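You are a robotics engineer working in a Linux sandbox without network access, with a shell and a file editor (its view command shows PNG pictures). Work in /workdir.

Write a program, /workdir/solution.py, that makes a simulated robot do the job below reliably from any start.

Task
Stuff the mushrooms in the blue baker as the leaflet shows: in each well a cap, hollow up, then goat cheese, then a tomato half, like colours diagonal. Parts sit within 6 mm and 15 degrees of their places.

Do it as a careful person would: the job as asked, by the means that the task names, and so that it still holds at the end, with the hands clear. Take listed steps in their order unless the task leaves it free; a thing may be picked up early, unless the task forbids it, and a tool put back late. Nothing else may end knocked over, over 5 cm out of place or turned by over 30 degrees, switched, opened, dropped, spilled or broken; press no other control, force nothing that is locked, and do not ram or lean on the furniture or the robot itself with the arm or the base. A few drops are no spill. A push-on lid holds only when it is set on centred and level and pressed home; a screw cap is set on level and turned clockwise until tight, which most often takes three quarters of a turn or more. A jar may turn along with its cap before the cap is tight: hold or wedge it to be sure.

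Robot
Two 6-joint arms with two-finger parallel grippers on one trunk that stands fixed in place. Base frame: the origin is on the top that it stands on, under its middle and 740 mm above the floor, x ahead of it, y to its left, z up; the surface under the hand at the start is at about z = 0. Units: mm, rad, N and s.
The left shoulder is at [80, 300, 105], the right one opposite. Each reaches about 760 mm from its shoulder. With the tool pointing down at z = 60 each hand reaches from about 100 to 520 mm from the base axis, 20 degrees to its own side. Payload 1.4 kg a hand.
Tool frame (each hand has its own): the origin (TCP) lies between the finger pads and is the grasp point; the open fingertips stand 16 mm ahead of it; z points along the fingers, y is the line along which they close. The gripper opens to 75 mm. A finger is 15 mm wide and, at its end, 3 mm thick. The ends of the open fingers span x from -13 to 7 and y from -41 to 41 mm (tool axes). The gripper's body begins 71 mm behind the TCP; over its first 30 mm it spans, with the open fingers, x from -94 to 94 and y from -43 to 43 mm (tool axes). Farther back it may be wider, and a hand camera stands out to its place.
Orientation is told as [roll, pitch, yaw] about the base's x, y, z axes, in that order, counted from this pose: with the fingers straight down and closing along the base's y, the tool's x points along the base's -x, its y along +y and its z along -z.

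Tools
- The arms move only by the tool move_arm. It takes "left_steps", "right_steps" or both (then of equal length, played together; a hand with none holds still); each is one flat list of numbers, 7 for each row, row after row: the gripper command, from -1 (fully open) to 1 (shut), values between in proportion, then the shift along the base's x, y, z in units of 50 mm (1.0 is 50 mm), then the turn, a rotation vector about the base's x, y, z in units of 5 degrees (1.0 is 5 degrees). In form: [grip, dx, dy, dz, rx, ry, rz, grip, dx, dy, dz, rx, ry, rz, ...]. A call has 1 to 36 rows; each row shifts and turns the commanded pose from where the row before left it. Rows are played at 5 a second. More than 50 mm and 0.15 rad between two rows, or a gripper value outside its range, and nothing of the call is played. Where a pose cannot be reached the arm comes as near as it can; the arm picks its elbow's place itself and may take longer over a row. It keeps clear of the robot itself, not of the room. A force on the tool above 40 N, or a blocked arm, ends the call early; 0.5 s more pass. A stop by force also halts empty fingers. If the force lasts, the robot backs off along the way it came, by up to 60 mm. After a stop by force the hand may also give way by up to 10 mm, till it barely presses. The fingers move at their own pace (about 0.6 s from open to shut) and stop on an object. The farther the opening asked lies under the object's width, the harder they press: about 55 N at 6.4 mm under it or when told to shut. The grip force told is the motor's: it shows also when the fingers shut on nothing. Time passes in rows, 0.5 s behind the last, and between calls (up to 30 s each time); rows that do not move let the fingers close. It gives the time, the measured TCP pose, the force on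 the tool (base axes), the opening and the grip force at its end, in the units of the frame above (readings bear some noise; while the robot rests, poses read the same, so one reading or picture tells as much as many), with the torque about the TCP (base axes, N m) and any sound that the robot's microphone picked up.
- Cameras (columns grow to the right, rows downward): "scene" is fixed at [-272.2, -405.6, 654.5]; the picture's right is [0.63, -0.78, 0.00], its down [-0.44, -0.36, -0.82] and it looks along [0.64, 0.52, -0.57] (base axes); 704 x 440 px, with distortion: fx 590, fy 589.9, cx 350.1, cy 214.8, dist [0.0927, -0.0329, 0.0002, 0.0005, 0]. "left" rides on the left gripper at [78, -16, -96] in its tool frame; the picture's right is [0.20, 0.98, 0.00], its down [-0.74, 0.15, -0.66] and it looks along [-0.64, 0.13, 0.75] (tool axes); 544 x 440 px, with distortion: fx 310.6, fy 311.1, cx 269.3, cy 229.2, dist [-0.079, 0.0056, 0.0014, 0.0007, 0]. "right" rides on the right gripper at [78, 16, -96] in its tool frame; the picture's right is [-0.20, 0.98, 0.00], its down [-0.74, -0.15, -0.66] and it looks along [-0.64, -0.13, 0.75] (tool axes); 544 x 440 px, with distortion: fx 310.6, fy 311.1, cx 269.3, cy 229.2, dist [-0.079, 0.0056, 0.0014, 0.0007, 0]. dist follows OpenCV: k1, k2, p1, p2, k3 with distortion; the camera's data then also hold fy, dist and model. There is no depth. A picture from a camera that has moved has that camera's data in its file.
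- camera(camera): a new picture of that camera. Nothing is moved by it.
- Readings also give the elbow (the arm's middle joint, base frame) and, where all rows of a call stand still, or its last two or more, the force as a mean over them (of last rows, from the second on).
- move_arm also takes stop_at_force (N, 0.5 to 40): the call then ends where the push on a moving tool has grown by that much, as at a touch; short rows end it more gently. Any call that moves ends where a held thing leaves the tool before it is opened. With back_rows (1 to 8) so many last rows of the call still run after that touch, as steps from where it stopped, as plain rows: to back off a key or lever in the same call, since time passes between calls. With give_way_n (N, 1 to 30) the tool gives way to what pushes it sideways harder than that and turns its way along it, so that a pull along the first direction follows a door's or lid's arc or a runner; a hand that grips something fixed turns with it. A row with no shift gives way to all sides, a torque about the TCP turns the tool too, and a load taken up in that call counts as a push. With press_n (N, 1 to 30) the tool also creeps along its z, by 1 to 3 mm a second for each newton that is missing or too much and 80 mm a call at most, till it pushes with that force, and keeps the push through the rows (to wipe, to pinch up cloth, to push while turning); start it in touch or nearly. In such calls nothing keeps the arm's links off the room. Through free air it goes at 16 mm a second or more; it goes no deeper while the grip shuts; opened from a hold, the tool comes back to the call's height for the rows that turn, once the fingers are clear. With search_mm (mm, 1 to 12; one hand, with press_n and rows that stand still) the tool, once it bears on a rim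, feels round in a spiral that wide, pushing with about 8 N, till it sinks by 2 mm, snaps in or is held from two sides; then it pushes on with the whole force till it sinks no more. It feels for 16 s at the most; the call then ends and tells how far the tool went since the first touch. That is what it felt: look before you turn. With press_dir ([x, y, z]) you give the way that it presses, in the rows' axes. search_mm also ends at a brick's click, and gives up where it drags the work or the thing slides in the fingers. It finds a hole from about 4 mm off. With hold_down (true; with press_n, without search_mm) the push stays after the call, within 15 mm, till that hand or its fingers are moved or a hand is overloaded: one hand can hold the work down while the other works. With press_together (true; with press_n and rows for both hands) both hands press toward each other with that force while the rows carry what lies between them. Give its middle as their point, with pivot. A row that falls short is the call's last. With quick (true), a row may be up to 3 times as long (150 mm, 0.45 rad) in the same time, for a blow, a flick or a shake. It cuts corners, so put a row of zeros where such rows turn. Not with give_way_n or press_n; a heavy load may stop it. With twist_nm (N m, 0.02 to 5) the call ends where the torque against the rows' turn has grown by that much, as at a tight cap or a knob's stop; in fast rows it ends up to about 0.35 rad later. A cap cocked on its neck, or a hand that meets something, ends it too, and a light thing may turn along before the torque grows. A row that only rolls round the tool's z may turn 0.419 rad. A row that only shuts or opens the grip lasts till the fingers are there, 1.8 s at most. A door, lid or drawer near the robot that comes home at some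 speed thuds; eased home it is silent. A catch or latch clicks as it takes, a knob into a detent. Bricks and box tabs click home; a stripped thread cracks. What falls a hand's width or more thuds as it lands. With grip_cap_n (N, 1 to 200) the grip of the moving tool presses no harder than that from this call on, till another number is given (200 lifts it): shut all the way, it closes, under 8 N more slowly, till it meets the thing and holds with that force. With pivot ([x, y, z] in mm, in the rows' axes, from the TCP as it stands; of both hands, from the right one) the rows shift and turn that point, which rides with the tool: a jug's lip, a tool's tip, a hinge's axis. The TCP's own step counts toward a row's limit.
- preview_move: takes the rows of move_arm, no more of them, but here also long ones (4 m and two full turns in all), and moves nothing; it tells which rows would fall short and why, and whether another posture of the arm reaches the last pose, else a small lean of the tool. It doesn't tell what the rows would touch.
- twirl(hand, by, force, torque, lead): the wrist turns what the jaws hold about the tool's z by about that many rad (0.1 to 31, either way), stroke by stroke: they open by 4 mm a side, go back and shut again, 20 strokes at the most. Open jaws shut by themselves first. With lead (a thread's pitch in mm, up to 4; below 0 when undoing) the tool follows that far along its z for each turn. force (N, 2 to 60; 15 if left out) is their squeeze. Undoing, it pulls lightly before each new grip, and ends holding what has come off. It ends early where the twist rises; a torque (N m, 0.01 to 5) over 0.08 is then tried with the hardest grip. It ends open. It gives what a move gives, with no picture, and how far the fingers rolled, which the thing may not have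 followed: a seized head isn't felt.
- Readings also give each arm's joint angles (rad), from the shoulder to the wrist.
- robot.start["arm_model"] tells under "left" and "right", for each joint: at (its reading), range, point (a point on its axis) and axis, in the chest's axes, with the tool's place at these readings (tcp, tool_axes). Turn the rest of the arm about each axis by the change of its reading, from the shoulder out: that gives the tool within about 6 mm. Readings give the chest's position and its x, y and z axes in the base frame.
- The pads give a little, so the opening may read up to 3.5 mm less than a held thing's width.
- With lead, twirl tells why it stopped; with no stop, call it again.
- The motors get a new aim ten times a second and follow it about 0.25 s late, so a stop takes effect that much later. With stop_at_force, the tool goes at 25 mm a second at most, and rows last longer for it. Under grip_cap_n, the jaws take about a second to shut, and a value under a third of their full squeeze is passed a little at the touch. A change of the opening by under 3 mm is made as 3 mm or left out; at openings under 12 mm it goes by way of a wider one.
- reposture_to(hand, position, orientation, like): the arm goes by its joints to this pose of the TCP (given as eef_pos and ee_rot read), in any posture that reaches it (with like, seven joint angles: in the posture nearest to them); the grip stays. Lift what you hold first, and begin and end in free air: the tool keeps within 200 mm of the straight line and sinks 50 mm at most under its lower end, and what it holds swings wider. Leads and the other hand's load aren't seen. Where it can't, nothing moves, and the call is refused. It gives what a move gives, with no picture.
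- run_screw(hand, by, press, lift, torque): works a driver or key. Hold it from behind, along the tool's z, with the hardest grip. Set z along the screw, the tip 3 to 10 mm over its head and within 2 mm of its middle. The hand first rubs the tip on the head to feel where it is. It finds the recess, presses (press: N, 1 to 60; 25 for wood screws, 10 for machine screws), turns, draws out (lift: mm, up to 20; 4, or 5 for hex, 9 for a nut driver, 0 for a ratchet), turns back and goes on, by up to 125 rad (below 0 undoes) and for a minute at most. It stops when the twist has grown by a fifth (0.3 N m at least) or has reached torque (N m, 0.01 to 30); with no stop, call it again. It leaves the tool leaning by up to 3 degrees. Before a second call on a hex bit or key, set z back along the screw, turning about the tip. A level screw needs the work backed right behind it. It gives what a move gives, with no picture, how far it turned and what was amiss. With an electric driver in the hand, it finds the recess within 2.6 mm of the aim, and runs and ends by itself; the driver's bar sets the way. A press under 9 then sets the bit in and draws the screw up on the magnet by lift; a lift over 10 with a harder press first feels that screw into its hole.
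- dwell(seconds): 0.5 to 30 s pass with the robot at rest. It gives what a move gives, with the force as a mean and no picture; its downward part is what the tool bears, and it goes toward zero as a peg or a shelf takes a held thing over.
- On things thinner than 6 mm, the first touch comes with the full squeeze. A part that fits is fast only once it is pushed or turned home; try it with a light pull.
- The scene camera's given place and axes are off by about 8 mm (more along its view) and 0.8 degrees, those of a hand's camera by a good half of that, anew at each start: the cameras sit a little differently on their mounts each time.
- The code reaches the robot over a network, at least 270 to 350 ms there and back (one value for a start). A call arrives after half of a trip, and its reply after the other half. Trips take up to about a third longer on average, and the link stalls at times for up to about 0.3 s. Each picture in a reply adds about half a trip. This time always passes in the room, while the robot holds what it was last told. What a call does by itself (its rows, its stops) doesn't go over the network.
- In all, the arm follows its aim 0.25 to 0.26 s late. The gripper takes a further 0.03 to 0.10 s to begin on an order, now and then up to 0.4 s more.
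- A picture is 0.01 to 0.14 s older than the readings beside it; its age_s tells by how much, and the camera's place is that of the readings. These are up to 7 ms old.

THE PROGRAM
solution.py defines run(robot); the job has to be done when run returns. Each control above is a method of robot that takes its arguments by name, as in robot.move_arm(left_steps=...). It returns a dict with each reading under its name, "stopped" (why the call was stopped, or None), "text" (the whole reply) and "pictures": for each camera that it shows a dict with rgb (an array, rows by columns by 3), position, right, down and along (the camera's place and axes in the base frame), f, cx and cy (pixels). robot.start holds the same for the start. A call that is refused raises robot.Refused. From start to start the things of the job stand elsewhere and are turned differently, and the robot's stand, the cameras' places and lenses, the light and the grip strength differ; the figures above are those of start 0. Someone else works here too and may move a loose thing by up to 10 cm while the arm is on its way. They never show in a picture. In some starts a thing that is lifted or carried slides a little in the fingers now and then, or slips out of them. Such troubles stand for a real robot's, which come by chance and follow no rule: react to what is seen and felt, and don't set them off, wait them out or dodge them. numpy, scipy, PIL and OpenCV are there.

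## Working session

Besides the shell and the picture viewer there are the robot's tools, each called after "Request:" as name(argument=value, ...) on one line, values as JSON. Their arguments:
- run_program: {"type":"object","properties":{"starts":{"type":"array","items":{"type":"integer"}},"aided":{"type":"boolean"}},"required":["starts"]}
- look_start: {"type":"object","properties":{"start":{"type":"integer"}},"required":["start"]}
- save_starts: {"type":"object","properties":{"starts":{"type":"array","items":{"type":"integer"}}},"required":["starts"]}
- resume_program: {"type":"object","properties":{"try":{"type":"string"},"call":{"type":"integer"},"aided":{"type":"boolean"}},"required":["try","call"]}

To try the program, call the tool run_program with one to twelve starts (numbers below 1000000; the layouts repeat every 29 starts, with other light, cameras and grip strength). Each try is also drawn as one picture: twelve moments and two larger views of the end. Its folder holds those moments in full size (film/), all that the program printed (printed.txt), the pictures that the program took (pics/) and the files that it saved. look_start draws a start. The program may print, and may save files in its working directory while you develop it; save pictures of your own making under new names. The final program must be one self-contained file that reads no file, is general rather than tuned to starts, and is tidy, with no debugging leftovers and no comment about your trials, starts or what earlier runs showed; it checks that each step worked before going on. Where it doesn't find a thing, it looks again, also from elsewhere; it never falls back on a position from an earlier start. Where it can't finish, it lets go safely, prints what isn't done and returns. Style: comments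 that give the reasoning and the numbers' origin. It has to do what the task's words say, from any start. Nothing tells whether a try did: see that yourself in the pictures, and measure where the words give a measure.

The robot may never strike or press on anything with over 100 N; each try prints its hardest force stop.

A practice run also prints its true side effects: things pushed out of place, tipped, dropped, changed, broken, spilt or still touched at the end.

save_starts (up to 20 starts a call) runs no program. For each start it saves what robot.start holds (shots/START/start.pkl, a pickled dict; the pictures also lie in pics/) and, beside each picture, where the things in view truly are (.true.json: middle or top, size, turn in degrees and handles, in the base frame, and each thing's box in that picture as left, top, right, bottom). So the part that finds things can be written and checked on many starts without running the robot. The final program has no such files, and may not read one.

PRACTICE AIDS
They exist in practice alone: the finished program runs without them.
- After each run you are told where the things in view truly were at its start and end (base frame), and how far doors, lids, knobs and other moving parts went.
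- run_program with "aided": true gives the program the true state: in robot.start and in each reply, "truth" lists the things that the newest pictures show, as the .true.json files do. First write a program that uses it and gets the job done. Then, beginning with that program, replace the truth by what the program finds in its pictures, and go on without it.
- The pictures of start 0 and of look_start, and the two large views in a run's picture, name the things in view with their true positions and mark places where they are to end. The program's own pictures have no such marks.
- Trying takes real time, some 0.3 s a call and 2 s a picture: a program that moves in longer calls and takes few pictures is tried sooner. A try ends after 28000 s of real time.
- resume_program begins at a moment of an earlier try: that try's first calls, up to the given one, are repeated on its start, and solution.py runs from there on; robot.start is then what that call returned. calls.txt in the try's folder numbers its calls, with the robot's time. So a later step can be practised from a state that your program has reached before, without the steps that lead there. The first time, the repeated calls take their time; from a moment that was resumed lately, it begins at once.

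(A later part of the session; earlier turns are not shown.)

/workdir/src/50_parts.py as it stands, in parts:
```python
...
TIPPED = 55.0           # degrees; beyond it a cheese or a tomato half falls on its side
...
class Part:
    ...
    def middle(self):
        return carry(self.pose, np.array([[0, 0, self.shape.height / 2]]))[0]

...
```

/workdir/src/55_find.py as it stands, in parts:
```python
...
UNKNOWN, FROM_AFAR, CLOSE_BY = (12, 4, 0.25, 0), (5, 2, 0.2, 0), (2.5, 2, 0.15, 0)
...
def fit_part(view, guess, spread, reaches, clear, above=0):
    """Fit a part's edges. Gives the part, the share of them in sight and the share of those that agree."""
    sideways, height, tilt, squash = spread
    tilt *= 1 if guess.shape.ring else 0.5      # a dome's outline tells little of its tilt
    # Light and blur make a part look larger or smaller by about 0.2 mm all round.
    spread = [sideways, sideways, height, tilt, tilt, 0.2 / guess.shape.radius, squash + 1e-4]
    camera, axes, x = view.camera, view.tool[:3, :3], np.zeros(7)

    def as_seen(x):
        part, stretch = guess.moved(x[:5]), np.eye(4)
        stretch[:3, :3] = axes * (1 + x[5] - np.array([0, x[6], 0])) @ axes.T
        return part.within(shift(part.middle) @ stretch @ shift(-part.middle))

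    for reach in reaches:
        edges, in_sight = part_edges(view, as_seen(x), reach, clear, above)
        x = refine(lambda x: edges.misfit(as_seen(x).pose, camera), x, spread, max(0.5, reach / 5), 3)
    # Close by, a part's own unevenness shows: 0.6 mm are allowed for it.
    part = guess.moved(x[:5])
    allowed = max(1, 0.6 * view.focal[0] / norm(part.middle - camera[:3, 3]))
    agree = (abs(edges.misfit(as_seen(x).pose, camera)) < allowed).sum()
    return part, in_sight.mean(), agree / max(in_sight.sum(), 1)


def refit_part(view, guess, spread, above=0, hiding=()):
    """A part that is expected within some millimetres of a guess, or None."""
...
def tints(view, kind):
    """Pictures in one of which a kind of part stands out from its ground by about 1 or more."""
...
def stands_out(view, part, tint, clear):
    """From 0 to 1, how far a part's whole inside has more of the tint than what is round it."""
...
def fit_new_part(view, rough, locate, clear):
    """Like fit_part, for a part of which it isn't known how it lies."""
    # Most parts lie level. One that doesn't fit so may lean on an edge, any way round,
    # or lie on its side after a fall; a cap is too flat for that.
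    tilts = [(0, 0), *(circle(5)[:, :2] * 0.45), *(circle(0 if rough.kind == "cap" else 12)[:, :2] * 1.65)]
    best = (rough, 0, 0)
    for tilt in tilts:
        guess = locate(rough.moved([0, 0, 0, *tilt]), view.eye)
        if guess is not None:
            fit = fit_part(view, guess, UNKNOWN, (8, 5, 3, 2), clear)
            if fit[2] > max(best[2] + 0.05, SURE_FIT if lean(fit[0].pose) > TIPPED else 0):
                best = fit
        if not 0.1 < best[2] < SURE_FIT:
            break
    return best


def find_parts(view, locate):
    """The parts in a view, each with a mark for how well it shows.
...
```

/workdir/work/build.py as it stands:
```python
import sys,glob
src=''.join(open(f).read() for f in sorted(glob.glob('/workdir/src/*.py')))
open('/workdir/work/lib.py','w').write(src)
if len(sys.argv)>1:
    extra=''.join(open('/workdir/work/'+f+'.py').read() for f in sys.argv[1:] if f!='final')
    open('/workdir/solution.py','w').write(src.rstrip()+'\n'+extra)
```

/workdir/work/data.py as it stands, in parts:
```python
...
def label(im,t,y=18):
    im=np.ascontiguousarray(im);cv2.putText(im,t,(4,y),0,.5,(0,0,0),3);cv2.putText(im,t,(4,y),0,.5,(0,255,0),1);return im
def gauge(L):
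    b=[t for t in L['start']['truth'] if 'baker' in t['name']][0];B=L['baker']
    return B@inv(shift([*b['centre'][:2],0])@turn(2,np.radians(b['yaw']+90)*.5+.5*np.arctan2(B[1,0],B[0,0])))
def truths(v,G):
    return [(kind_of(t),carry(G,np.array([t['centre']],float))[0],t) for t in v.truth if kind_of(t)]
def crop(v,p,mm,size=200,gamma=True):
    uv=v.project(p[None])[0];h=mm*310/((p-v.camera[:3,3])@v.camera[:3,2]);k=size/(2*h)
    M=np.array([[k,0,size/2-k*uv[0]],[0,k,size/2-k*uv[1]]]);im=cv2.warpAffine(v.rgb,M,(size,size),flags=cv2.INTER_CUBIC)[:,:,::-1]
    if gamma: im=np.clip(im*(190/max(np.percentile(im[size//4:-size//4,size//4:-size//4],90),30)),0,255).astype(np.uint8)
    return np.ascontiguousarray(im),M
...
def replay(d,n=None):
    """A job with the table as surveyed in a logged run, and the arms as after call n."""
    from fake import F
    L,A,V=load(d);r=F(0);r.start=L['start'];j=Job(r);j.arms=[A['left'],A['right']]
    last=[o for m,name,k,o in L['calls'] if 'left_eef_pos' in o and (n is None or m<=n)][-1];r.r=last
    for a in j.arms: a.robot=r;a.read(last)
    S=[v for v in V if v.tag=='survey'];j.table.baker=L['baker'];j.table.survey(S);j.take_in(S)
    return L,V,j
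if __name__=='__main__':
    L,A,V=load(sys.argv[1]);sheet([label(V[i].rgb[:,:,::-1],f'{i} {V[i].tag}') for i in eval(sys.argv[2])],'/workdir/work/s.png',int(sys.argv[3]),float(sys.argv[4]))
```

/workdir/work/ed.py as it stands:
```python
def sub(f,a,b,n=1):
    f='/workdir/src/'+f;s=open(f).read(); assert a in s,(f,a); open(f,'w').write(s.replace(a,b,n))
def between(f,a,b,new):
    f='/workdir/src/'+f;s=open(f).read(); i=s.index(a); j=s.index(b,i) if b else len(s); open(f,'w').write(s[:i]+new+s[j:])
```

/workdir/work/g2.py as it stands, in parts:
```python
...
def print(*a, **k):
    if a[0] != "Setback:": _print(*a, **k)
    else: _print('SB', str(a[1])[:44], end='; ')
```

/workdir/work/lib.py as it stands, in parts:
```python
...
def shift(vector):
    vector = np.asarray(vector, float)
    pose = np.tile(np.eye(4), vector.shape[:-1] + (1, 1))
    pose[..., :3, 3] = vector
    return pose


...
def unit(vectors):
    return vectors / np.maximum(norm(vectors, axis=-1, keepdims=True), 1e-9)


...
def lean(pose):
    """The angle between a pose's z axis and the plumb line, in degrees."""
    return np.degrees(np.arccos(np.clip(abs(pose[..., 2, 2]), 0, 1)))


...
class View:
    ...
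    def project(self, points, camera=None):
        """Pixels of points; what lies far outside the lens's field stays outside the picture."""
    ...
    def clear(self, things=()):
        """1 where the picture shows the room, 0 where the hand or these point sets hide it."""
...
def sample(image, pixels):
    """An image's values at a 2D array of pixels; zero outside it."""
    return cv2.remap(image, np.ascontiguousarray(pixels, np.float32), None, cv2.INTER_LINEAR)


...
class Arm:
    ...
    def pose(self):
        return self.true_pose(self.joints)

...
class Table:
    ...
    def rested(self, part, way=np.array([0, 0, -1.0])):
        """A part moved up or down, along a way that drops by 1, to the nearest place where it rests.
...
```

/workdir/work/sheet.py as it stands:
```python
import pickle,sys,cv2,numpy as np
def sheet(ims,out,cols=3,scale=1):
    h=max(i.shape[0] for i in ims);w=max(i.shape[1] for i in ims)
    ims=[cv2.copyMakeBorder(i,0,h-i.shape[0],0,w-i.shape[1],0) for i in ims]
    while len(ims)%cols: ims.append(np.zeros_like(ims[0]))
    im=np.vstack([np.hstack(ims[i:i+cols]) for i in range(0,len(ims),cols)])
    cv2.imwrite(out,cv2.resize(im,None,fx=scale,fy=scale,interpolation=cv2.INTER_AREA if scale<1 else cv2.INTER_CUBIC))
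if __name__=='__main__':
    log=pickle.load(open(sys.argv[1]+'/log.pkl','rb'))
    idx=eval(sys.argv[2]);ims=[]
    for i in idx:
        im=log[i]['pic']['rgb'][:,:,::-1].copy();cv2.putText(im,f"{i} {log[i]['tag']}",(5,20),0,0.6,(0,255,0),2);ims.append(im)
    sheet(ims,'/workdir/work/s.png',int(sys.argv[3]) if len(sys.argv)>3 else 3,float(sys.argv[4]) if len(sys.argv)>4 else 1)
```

Request:
run_program(starts=[65,70,76], aided=true)

```text
start 65: the program ran to its end; ended at 372 s after 205 calls; force stops 0; side effects: none; picture: runs/026_start65/film.png
truly, at the start (base frame, mm): blue mushroom baker middle [362.0, 197.0, 8.0], turned -90.0 degrees; mushroom cap middle [394.0, 486.0, 24.0], turned 102.0 degrees; goat cheese round middle [200.0, 113.0, 10.0], turned 21.0 degrees; red tomato half middle [132.0, -67.0, 11.0], turned 94.0 degrees; mushroom cap middle [362.0, 306.0, 24.0], turned 94.0 degrees; goat cheese round middle [393.0, 30.0, 17.0], turned 169.0 degrees; yellow tomato half middle [381.0, -49.0, 18.0], turned -172.0 degrees; goat cheese round middle [384.0, -143.0, 10.0], turned 23.0 degrees; yellow tomato half middle [234.0, -51.0, 18.0], turned -73.0 degrees; mushroom cap middle [271.0, 290.0, 17.0], turned 106.0 degrees; goat cheese round middle [312.0, -149.0, 10.0], turned 24.0 degrees; red tomato half middle [472.0, -20.0, 18.0], turned 83.0 degrees; yellow probe lead middle [377.0, -289.0, 2.0]; red-tied lamb shank middle [393.0, -387.0, 32.0], turned 0.0 degrees; red probe lead middle [377.0, -209.0, 2.0]; small maple board middle [362.0, 405.0, 6.0], turned -90.0 degrees
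truly, at the end (base frame, mm): blue mushroom baker middle [362.0, 197.0, 8.0], turned -90.0 degrees; mushroom cap middle [394.0, 486.0, 24.0], turned 102.0 degrees; goat cheese round middle [192.0, 128.0, 10.0], turned -167.0 degrees; red tomato half middle [385.0, -139.0, 31.0], turned 117.0 degrees; mushroom cap middle [362.0, 306.0, 24.0], turned 94.0 degrees; goat cheese round middle [433.0, -65.0, 17.0], turned 131.0 degrees; yellow tomato half middle [272.0, -53.0, 20.0], turned -61.0 degrees; mushroom cap middle [253.0, 453.0, 24.0], turned 66.0 degrees; goat cheese round middle [384.0, -143.0, 10.0], turned 23.0 degrees; yellow tomato half middle [123.0, -26.0, 12.0], turned 149.0 degrees; mushroom cap middle [271.0, 290.0, 17.0], turned 106.0 degrees; goat cheese round middle [275.0, 5.0, 23.0], turned 14.0 degrees; red tomato half middle [117.0, 6.0, 13.0], turned -17.0 degrees; small maple board middle [362.0, 405.0, 6.0], turned -90.0 degrees; slate board middle [334.0, -7.0, 4.0], turned -87.0 degrees; red probe lead middle [377.0, -209.0, 2.0]
X Setback('no free way')
X Setback("the cheese wasn't seen where it lay")
cheese [275.  11.  67.] [275.   5.  23.] 93; cheese [221. 123.  88.] [192. 128.  10.] 180; yellow [314. -45.  88.] [272. -53.  20.] 89; yellow [137.   8.  57.] [123. -26.  12.] 108; X Setback('no free way')
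red [130.  43.  77.] [117.   6.  13.] 89; cpu 35 views 67

start 70: the program ran to its end; ended at 351 s after 195 calls; force stops 0; side effects: none; picture: runs/026_start70/film.png
truly, at the start (base frame, mm): blue mushroom baker middle [294.0, 181.0, 8.0], turned -83.0 degrees; mushroom cap middle [183.0, 450.0, 12.0], turned -19.0 degrees; goat cheese round middle [463.0, -140.0, 10.0], turned -61.0 degrees; red tomato half middle [221.0, 15.0, 18.0], turned 130.0 degrees; mushroom cap middle [171.0, 218.0, 16.0], turned -97.0 degrees; goat cheese round middle [306.0, -71.0, 17.0], turned 96.0 degrees; yellow tomato half middle [395.0, 15.0, 18.0], turned 155.0 degrees; mushroom cap middle [273.0, 354.0, 24.0], turned -32.0 degrees; goat cheese round middle [92.0, 40.0, 10.0], turned 132.0 degrees; yellow tomato half middle [399.0, -135.0, 11.0], turned -13.0 degrees; mushroom cap middle [177.0, 355.0, 12.0], turned -101.0 degrees; goat cheese round middle [98.0, -96.0, 10.0], turned -13.0 degrees; red tomato half middle [243.0, -117.0, 11.0], turned 163.0 degrees; yellow probe lead middle [327.0, -289.0, 2.0]; red-tied lamb shank middle [343.0, -387.0, 32.0], turned 0.0 degrees; small maple board middle [320.0, 397.0, 6.0], turned -93.0 degrees
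truly, at the end (base frame, mm): blue mushroom baker middle [294.0, 181.0, 8.0], turned -83.0 degrees; mushroom cap middle [183.0, 450.0, 12.0], turned -19.0 degrees; goat cheese round middle [318.0, -123.0, 16.0], turned 94.0 degrees; red tomato half middle [312.0, -19.0, 18.0], turned 122.0 degrees; mushroom cap middle [171.0, 218.0, 16.0], turned -97.0 degrees; goat cheese round middle [93.0, -98.0, 30.0], turned 119.0 degrees; yellow tomato half middle [160.0, -63.0, 19.0], turned -38.0 degrees; mushroom cap middle [273.0, 354.0, 24.0], turned -32.0 degrees; goat cheese round middle [279.0, 13.0, 23.0], turned 99.0 degrees; yellow tomato half middle [253.0, -81.0, 19.0], turned 29.0 degrees; mushroom cap middle [177.0, 355.0, 12.0], turned -101.0 degrees; goat cheese round middle [98.0, -96.0, 10.0], turned -13.0 degrees; red tomato half middle [216.0, -101.0, 11.0], turned -22.0 degrees; red probe lead middle [327.0, -209.0, 2.0]; red probe middle [197.0, -230.0, 6.0], turned 90.0 degrees; yellow probe lead middle [327.0, -289.0, 2.0]
X Setback("the red wasn't seen where it lay")
red [249. -48.  72.] [ 216. -101.   11.] 0; yellow [251. -44.  74.] [253. -81.  19.] 108; X Setback('no free way')
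X Setback("the cheese wasn't seen where it lay")
yellow [192. -43.  75.] [160. -63.  19.] 108; cheese [278.  22.  87.] [279.  13.  23.] 93; cheese [ 323. -124.   88.] [ 318. -123.   16.] 93; cpu 34 views 64

start 76: the program ran to its end; ended at 345 s after 203 calls; force stops 0; side effects: none; picture: runs/026_start76/film.png
truly, at the start (base frame, mm): blue mushroom baker middle [317.0, 81.0, 8.0], turned -92.0 degrees; mushroom cap middle [447.0, 367.0, 24.0], turned 148.0 degrees; goat cheese round middle [450.0, -85.0, 17.0], turned -175.0 degrees; red tomato half middle [162.0, 132.0, 11.0], turned -9.0 degrees; mushroom cap middle [186.0, 7.0, 12.0], turned 168.0 degrees; goat cheese round middle [108.0, 66.0, 10.0], turned 4.0 degrees; yellow tomato half middle [311.0, -222.0, 15.0], turned 111.0 degrees; mushroom cap middle [313.0, 420.0, 24.0], turned 123.0 degrees; goat cheese round middle [460.0, -199.0, 17.0], turned -38.0 degrees; yellow tomato half middle [197.0, -141.0, 18.0], turned -55.0 degrees; mushroom cap middle [167.0, 227.0, 12.0], turned 95.0 degrees; goat cheese round middle [72.0, -124.0, 10.0], turned -72.0 degrees; red tomato half middle [328.0, -90.0, 18.0], turned -61.0 degrees; small maple board middle [345.0, 324.0, 6.0], turned -102.0 degrees; red probe lead middle [377.0, -309.0, 2.0]; yellow probe lead middle [377.0, -389.0, 2.0]
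truly, at the end (base frame, mm): blue mushroom baker middle [317.0, 81.0, 8.0], turned -92.0 degrees; mushroom cap middle [447.0, 367.0, 24.0], turned 148.0 degrees; goat cheese round middle [393.0, -143.0, 17.0], turned -165.0 degrees; red tomato half middle [131.0, 154.0, 13.0], turned 129.0 degrees; mushroom cap middle [186.0, 7.0, 12.0], turned 168.0 degrees; goat cheese round middle [125.0, 75.0, 16.0], turned -15.0 degrees; yellow tomato half middle [230.0, -141.0, 19.0], turned 88.0 degrees; mushroom cap middle [313.0, 420.0, 24.0], turned 123.0 degrees; goat cheese round middle [113.0, -40.0, 16.0], turned -164.0 degrees; yellow tomato half middle [267.0, -93.0, 18.0], turned -81.0 degrees; mushroom cap middle [167.0, 227.0, 12.0], turned 95.0 degrees; goat cheese round middle [450.0, -150.0, 17.0], turned -171.0 degrees; red tomato half middle [111.0, -94.0, 13.0], turned 124.0 degrees; slate board middle [333.0, -139.0, 4.0], turned -86.0 degrees; small maple board middle [345.0, 324.0, 6.0], turned -102.0 degrees; red probe lead middle [377.0, -309.0, 2.0]
X Setback('no free way')
red [140. -64.  73.] [111. -94.  13.] 89; yellow [ 267. -129.   88.] [267. -93.  18.] 141; X Setback('no free way')
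cheese [117.  66.  87.] [125.  75.  16.] 93; cheese [110. -30.  75.] [113. -40.  16.] 93; X Setback('no free way')
X Setback("the cheese wasn't seen where it lay")
cpu 33 views 65
```

```bash
cd /workdir/work; sed -i "s|^src=.*|src='\\\\n\\\\n\\\\n'.join(open(f).read().strip('\\\\n') for f in sorted(glob.glob('/workdir/src/*.py')))+'\\\\n'|" build.py; python3 build.py; cat > t1.py <<'E'
from data import *
from multiprocessing import Pool
cv2.setNumThreads(1)
def one(d):
    L,V,j=replay(d,60);G=gauge(L);out=[];T=j.table
    for v in V:
        if v.tag not in('lost','lying'): continue
        F=find_parts(v,T.as_loose);TT=truths(v,G)
        for k,c,t in TT:
            if t['tilt']<50 or t['tilt']>170 or c[2]>40: continue
            P=Part(k,shift(c-[0,0,10]))
            if sample(v.clear(),v.project(P.hull)[None]).mean()<.95 or unit(v.eye-c)[2]<.75: continue
            f=[p for p,_ in F if p.kind==k and norm(p.middle[:2]-c[:2])<15]
            out.append(f"{d[-2:]} v{v.index} {k[:3]} {t['tilt']} d{norm(v.eye-c):.0f} "+(f"{np.degrees(np.arccos(f[0].pose[2,2])):.0f} {(f[0].middle-c).round().astype(int)}" if f else 'MISS'))
    return out
if __name__=='__main__':
    R=sum(Pool(2).map(one,sorted(glob.glob('../runs/02[56]*'))),[]);print(len(R),sum('MISS' in r for r in R));print(' | '.join(R))
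E
export OMP_NUM_THREADS=1 OPENBLAS_NUM_THREADS=1; timeout 550 python3 t1.py
```

```text
97 17
64 v30 yel 108 d307 MISS | 64 v34 yel 108 d190 103 [ 3  4 -1] | 64 v51 yel 108 d185 103 [ 0  1 -1] | 64 v52 che 93 d288 89 [ 2  0 -2] | 64 v52 yel 108 d295 96 [ 3  1 -5] | 67 v30 yel 141 d290 23 [ 0 -5  3] | 67 v38 yel 141 d213 MISS | 67 v39 che 145 d286 MISS | 67 v39 yel 141 d290 26 [ 1 -5  4] | 67 v43 che 145 d206 32 [ 1 -2 -2] | 67 v44 che 145 d300 MISS | 67 v44 che 93 d287 94 [ 0  0 -2] | 67 v44 yel 141 d293 25 [ 0 -6  5] | 67 v48 che 145 d203 MISS | 67 v58 che 145 d349 MISS | 74 v42 che 93 d382 MISS | 74 v42 red 89 d304 91 [ 1 -1 -3] | 74 v50 red 89 d190 90 [ 0 -1  1] | 74 v51 che 93 d383 MISS | 74 v51 red 89 d303 91 [ 1 -1 -2] | 74 v56 yel 89 d298 4 [-4 -1 -3] | 74 v56 red 89 d387 2 [-7  0 -4] | 65 v32 che 93 d289 95 [ 2 -1 -3] | 65 v33 che 93 d248 93 [ 3 -1 -1] | 65 v34 che 93 d172 95 [ 4 -2 -2] | 65 v46 yel 89 d283 89 [ 2  1 -6] | 65 v46 che 93 d299 93 [ 1 -1 -1] | 65 v47 yel 89 d250 89 [ 1  0 -3] | 65 v47 che 93 d262 93 [ 0  0 -2] | 65 v48 yel 89 d198 93 [ 0  0 -5] | 65 v53 yel 108 d298 96 [ 0 -3 -2] | 65 v53 che 93 d300 93 [ 2 -2 -3] | 65 v54 yel 108 d252 100 [ 2 -2 -2] | 65 v55 yel 108 d197 93 [ 1 -2 -5] | 65 v55 che 93 d224 96 [ 3 -1 -4] | 65 v59 yel 89 d212 92 [-1 -2 -2] | 65 v59 che 93 d184 95 [-2 -1 -1] | 65 v63 yel 108 d197 105 [ 1 -6  0] | 65 v64 yel 89 d304 90 [ 2 -2 -2] | 65 v64 yel 108 d281 100 [ 1 -3  0] | 65 v64 che 93 d309 96 [ 3 -1 -4] | 65 v64 red 89 d286 MISS | 65 v65 yel 89 d297 29 [-2 -2  2] | 65 v65 yel 108 d245 99 [ 1 -2 -1] | 65 v65 red 89 d251 92 [ 0 -1 -2] | 65 v66 yel 108 d201 MISS | 65 v66 red 89 d198 90 [-1 -4 -2] | 70 v34 yel 108 d291 96 [ 2  0 -2] | 70 v35 yel 108 d202 101 [ 3 -2 -2] | 70 v36 yel 108 d171 103 [2 0 0] | 70 v47 yel 108 d294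 97 [ 0 -1 -5] | 70 v47 yel 108 d288 97 [ 2 -1 -2] | 70 v48 yel 108 d202 102 [-1 -1  0] | 70 v48 yel 108 d241 104 [ 0 -1 -1] | 70 v49 yel 108 d197 96 [ 0 -1 -3] | 70 v54 yel 108 d332 104 [-1 -2 -4] | 70 v54 che 93 d290 92 [ 0 -1 -3] | 70 v54 yel 108 d305 MISS | 70 v55 yel 108 d306 MISS | 70 v55 che 93 d319 90 [-1  0 -2] | 70 v55 yel 108 d317 MISS | 70 v56 yel 108 d255 105 [-1 -2 -4] | 70 v56 che 93 d199 91 [ 0 -1 -3] | 70 v61 che 93 d291 89 [ 1 -1 -3] | 70 v61 yel 108 d278 102 [ 1 -1 -4] | 70 v62 che 93 d251 90 [ 0 -1 -3] | 70 v62 yel 108 d239 103 [ 1 -1 -3] | 70 v63 che 93 d199 92 [ 1 -1 -5] | 70 v63 yel 108 d219 103 [ 2 -1 -2] | 76 v29 yel 141 d344 1 [2 0 1] | 76 v29 red 89 d283 MISS | 76 v30 red 89 d201 91 [ 3  0 -2] | 76 v31 red 89 d200 97 [ 2 -2 -3] | 76 v35 yel 141 d160 27 [-6 -2  9] | 76 v36 yel 108 d292 MISS | 76 v36 yel 141 d298 27 [ 1 -3  4] | 76 v36 red 89 d347 91 [ 2 -2 -3] | 76 v37 yel 108 d244 97 [ 2 -1 -2] | 76 v37 yel 141 d251 6 [-2 -1  4] | 76 v37 red 89 d254 90 [ 1 -2 -3] | 76 v38 yel 141 d200 88 [ 1 -2  0] | 76 v48 red 89 d295 92 [ 1  1 -3] | 76 v48 che 93 d294 97 [ 1  0 -3] | 76 v49 red 89 d250 90 [ 3  1 -4] | 76 v49 che 93 d249 89 [ 4 -1 -5] | 76 v50 red 89 d210 90 [ 1  1 -3] | 76 v50 che 93 d199 88 [ 2  0 -3] | 76 v54 red 89 d182 91 [ 3 -2 -2] | 76 v55 yel 108 d311 27 [-1 -1  2] | 76 v55 che 93 d294 96 [ 2 -2 -4] | 76 v55 red 89 d299 92 [ 2 -2 -3] | 76 v56 yel 108 d299 26 [-2  0  3] | 76 v56 che 93 d250 98 [ 3  0 -3] | 76 v56 red 89 d247 MISS | 76 v57 che 93 d198 95 [ 2 -2 -4] | 76 v57 red 89 d206 91 [ 2 -3 -2] | 76 v61 yel 108 d173 MISS
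```

```bash
cd /workdir/work; cat > e_tmp.py <<'E'
from ed import *
sub('55_find.py','''    tilt *= 1 if guess.shape.ring else 0.5      # a dome's outline tells little of its tilt
''','''    if not guess.shape.ring and lean(guess.pose) < TIPPED:
        tilt /= 2       # an upright dome's outline tells little of its tilt
''')
sub('55_find.py','[:, :2] * 1.65)','[:, :2] * 1.7)')
E
python3 e_tmp.py; python3 build.py; cat > t2.py <<'E'
from data import *
from multiprocessing import Pool
cv2.setNumThreads(1)
def one(d):
    L,V,j=replay(d,60);G=gauge(L);out=[];T=j.table;n=0;t0=time.process_time()
    for v in V:
        if not(v.tag in('survey','search') or v.tag=='examine' and v.index%3==0 or v.tag=='inspect'): continue
        TT=truths(v,G);n+=1
        for p,_ in find_parts(v,T.as_loose):
            near=[t for k,c,t in TT if k==p.kind and norm(p.middle[:2]-c[:2])<25]
            if lean(p.pose)>50 or not near: out.append(f"{d[8:]} v{v.index} {v.tag} {p.kind} l{lean(p.pose):.0f} {p.middle.round()} {[t['tilt'] for t in near]}")
    return out+[f'n{n} {time.process_time()-t0:.0f}s']
if __name__=='__main__':
    R=sum(Pool(2).map(one,sorted(glob.glob(sys.argv[1]))),[]);print(' | '.join(R))
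E
export OMP_NUM_THREADS=1 OPENBLAS_NUM_THREADS=1; timeout 250 python3 t1.py | tr '|' '\n' | grep -E "^[0-9]+ [0-9]+$|MISS|(89|93|108) d[0-9]+ [0-9]{1,2} \[" | grep -vE " (8|9)[0-9] \[" | tr '\n' '|'; echo; timeout 320 python3 t2.py '../runs/023*'
```

```text
97 14|64 v30 yel 108 d307 MISS | 67 v39 che 145 d286 MISS | 67 v44 che 145 d300 MISS | 67 v48 che 145 d203 MISS | 67 v58 che 145 d349 MISS | 74 v42 che 93 d382 MISS | 74 v51 che 93 d383 MISS | 74 v56 yel 89 d298 4 [-4 -1 -3] | 74 v56 red 89 d387 2 [-7  0 -4] | 65 v64 red 89 d286 MISS | 65 v65 yel 89 d297 29 [-2 -2  2] | 70 v54 yel 108 d305 MISS | 70 v55 yel 108 d306 MISS | 70 v55 yel 108 d317 MISS | 76 v29 red 89 d283 MISS | 76 v36 yel 108 d292 MISS | 76 v55 yel 108 d311 27 [-1 -1  2] | 76 v56 yel 108 d299 26 [-2  0  3] | 76 v56 red 89 d247 MISS |
n32 16s | 023_start63 v10 survey red l88 [139. 134.  11.] [0] | n43 19s | n35 20s | n35 24s | 023_start66 v93 examine cheese l68 [296. 176.  27.] [0] | n37 21s | 023_start67 v19 survey cap l33 [437. 184.  37.] [] | n34 22s | 023_start68 v119 inspect red l83 [365. 119.  23.] [0] | n33 17s | 023_start69 v5 survey cap l30 [ 429. -322.   18.] [] | n34 22s | 023_start70 v75 inspect cheese l65 [332. 229.  23.] [0] | n33 22s | 023_start71 v5 survey cheese l63 [169.  29.  18.] [16] | 023_start71 v127 inspect yellow l60 [379. 176.  22.] [0] | n36 25s
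```

```bash
cd /workdir/work; cat > t3.py <<'E'
from data import *
from multiprocessing import Pool
cv2.setNumThreads(1)
def one(d):
    L,V,j=replay(d,60);G=gauge(L);out=[];T=j.table
    TT=[x for v in V[:24] for x in truths(v,G)]
    for p in T.loose:
        if any(k==p.kind and norm(p.middle[:2]-c[:2])<25 for k,c,t in TT): continue
        res=[]
        for v in V:
            if sample(v.clear(),v.project(p.hull)[None]).mean()>.9 and norm(v.eye-p.middle)<480 and len(res)<4:
                s=refit_part(v,T.rested(p),FROM_AFAR);res.append((v.index,None if s is None else round(float(stands_out(v,s,tints(v,p.kind),v.clear())),2)));last=v
        out.append((label(crop(V[res[0][0]],p.middle,60,200)[0],f'{d[-2:]} {p.kind}'),f'{d[8:]} {p.kind} {p.middle.round()} {res}'))
    return out
if __name__=='__main__':
    R=sum(Pool(2).map(one,sorted(glob.glob('../runs/02[2346]*'))),[]);print('\n'.join(r[1] for r in R));sheet([r[0] for r in R],'s.png',6,1)
E
export OMP_NUM_THREADS=1 OPENBLAS_NUM_THREADS=1; timeout 550 python3 t3.py
```

```text
023_start67 cap [437. 184.  37.] [(6, None), (7, None), (9, None), (18, None)]
023_start69 cap [ 429. -322.   18.] [(16, None), (69, None), (78, 0.28), (82, None)]
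024_start73 yellow [ 223. -374.   16.] [(60, None)]
026_start65 cap [ 431. -274.   19.] [(5, 0.45), (15, None), (16, None)]
```

View /workdir/work/s.png

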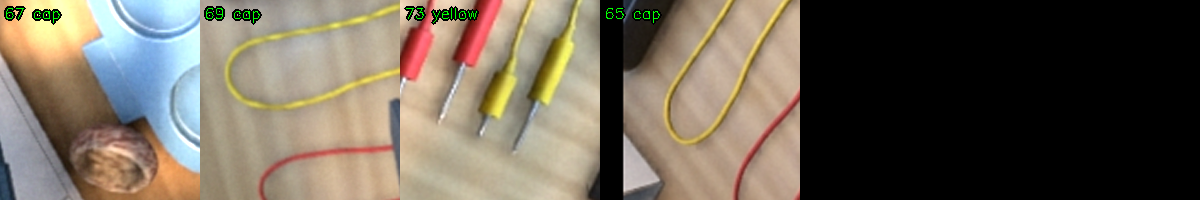

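```bash
cd /workdir; wc -l src/*.py; ls work runs
```

```text
    8 src/00_head.py
   74 src/10_geometry.py
  127 src/20_view.py
  184 src/30_arm.py
  171 src/40_baker.py
   97 src/50_parts.py
  198 src/55_find.py
  110 src/60_room.py
  188 src/62_table.py
  528 src/70_job.py
 1685 total
runs:
002_start1
004_start0
005_start0
006_start1
006_start19
006_start2
007_start0
008_start1
009_start0
009_start14
010_start14
010_start33
010_start38
010_start41
010_start44
010_start46
010_start50
010_start53
011_start14
012_start26
012_start3
013_start26
013_start3
014_start23
014_start32
015_start23
016_start23
017_start25
017_start28
018_start26
018_start3
019_start25
019_start26
020_start43
020_start50
020_start54
020_start56
021_start50
021_start53
021_start54
021_start56
022_start46
022_start51
022_start56
022_start58
022_start59
022_start60
023_start62
023_start63
023_start64
023_start65
023_start66
023_start67
023_start68
023_start69
023_start70
023_start71
024_start34
024_start5
024_start61
024_start63
024_start73
024_start74
024_start76
024_start77
024_start78
024_start81
024_start84
024_start86
025_start64
025_start67
025_start74
026_start65
026_start70
026_start76

work:
a1.py
a2.py
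a3.py
a4.py
b1.py
b2.pkl
b2.py
base.py
bfit.py
build.py
c1.py
c2.py
c3.py
cal.pkl
cam.py
d1.py
d2.py
d3.py
data.py
det.pkl
devlog.py
e1.pkl
e1.py
e2.py
e3.py
e_tmp.py
ed.py
f1.py
fake.py
g1.py
g2.py
g3.py
kin.py
leaf.png
lib.py
m0.png
m1.png
m1.py
m2.png
m2.py
m3.png
m3.py
m4.png
mont.py
mv.py
n.sh
ok.py
p1.py
p10.py
p11.py
p2.py
p3.py
p4.py
p5.py
p6.py
p7.py
p8.py
p9.py
plan.py
r1.py
r2.py
r3.py
r4.py
r5.py
s.png
s1.png
s1.py
s2.pkl
s2.py
s3.py
s4.py
sheet.py
sl.py
t1.py
t10.py
t11.py
t12.py
t13.py
t14.py
t14b.py
t15.py
t16.py
t17.py
t2.py
t3.py
t4.py
t5.py
t6.py
t7.py
t8.py
t9.py
tab.py
```

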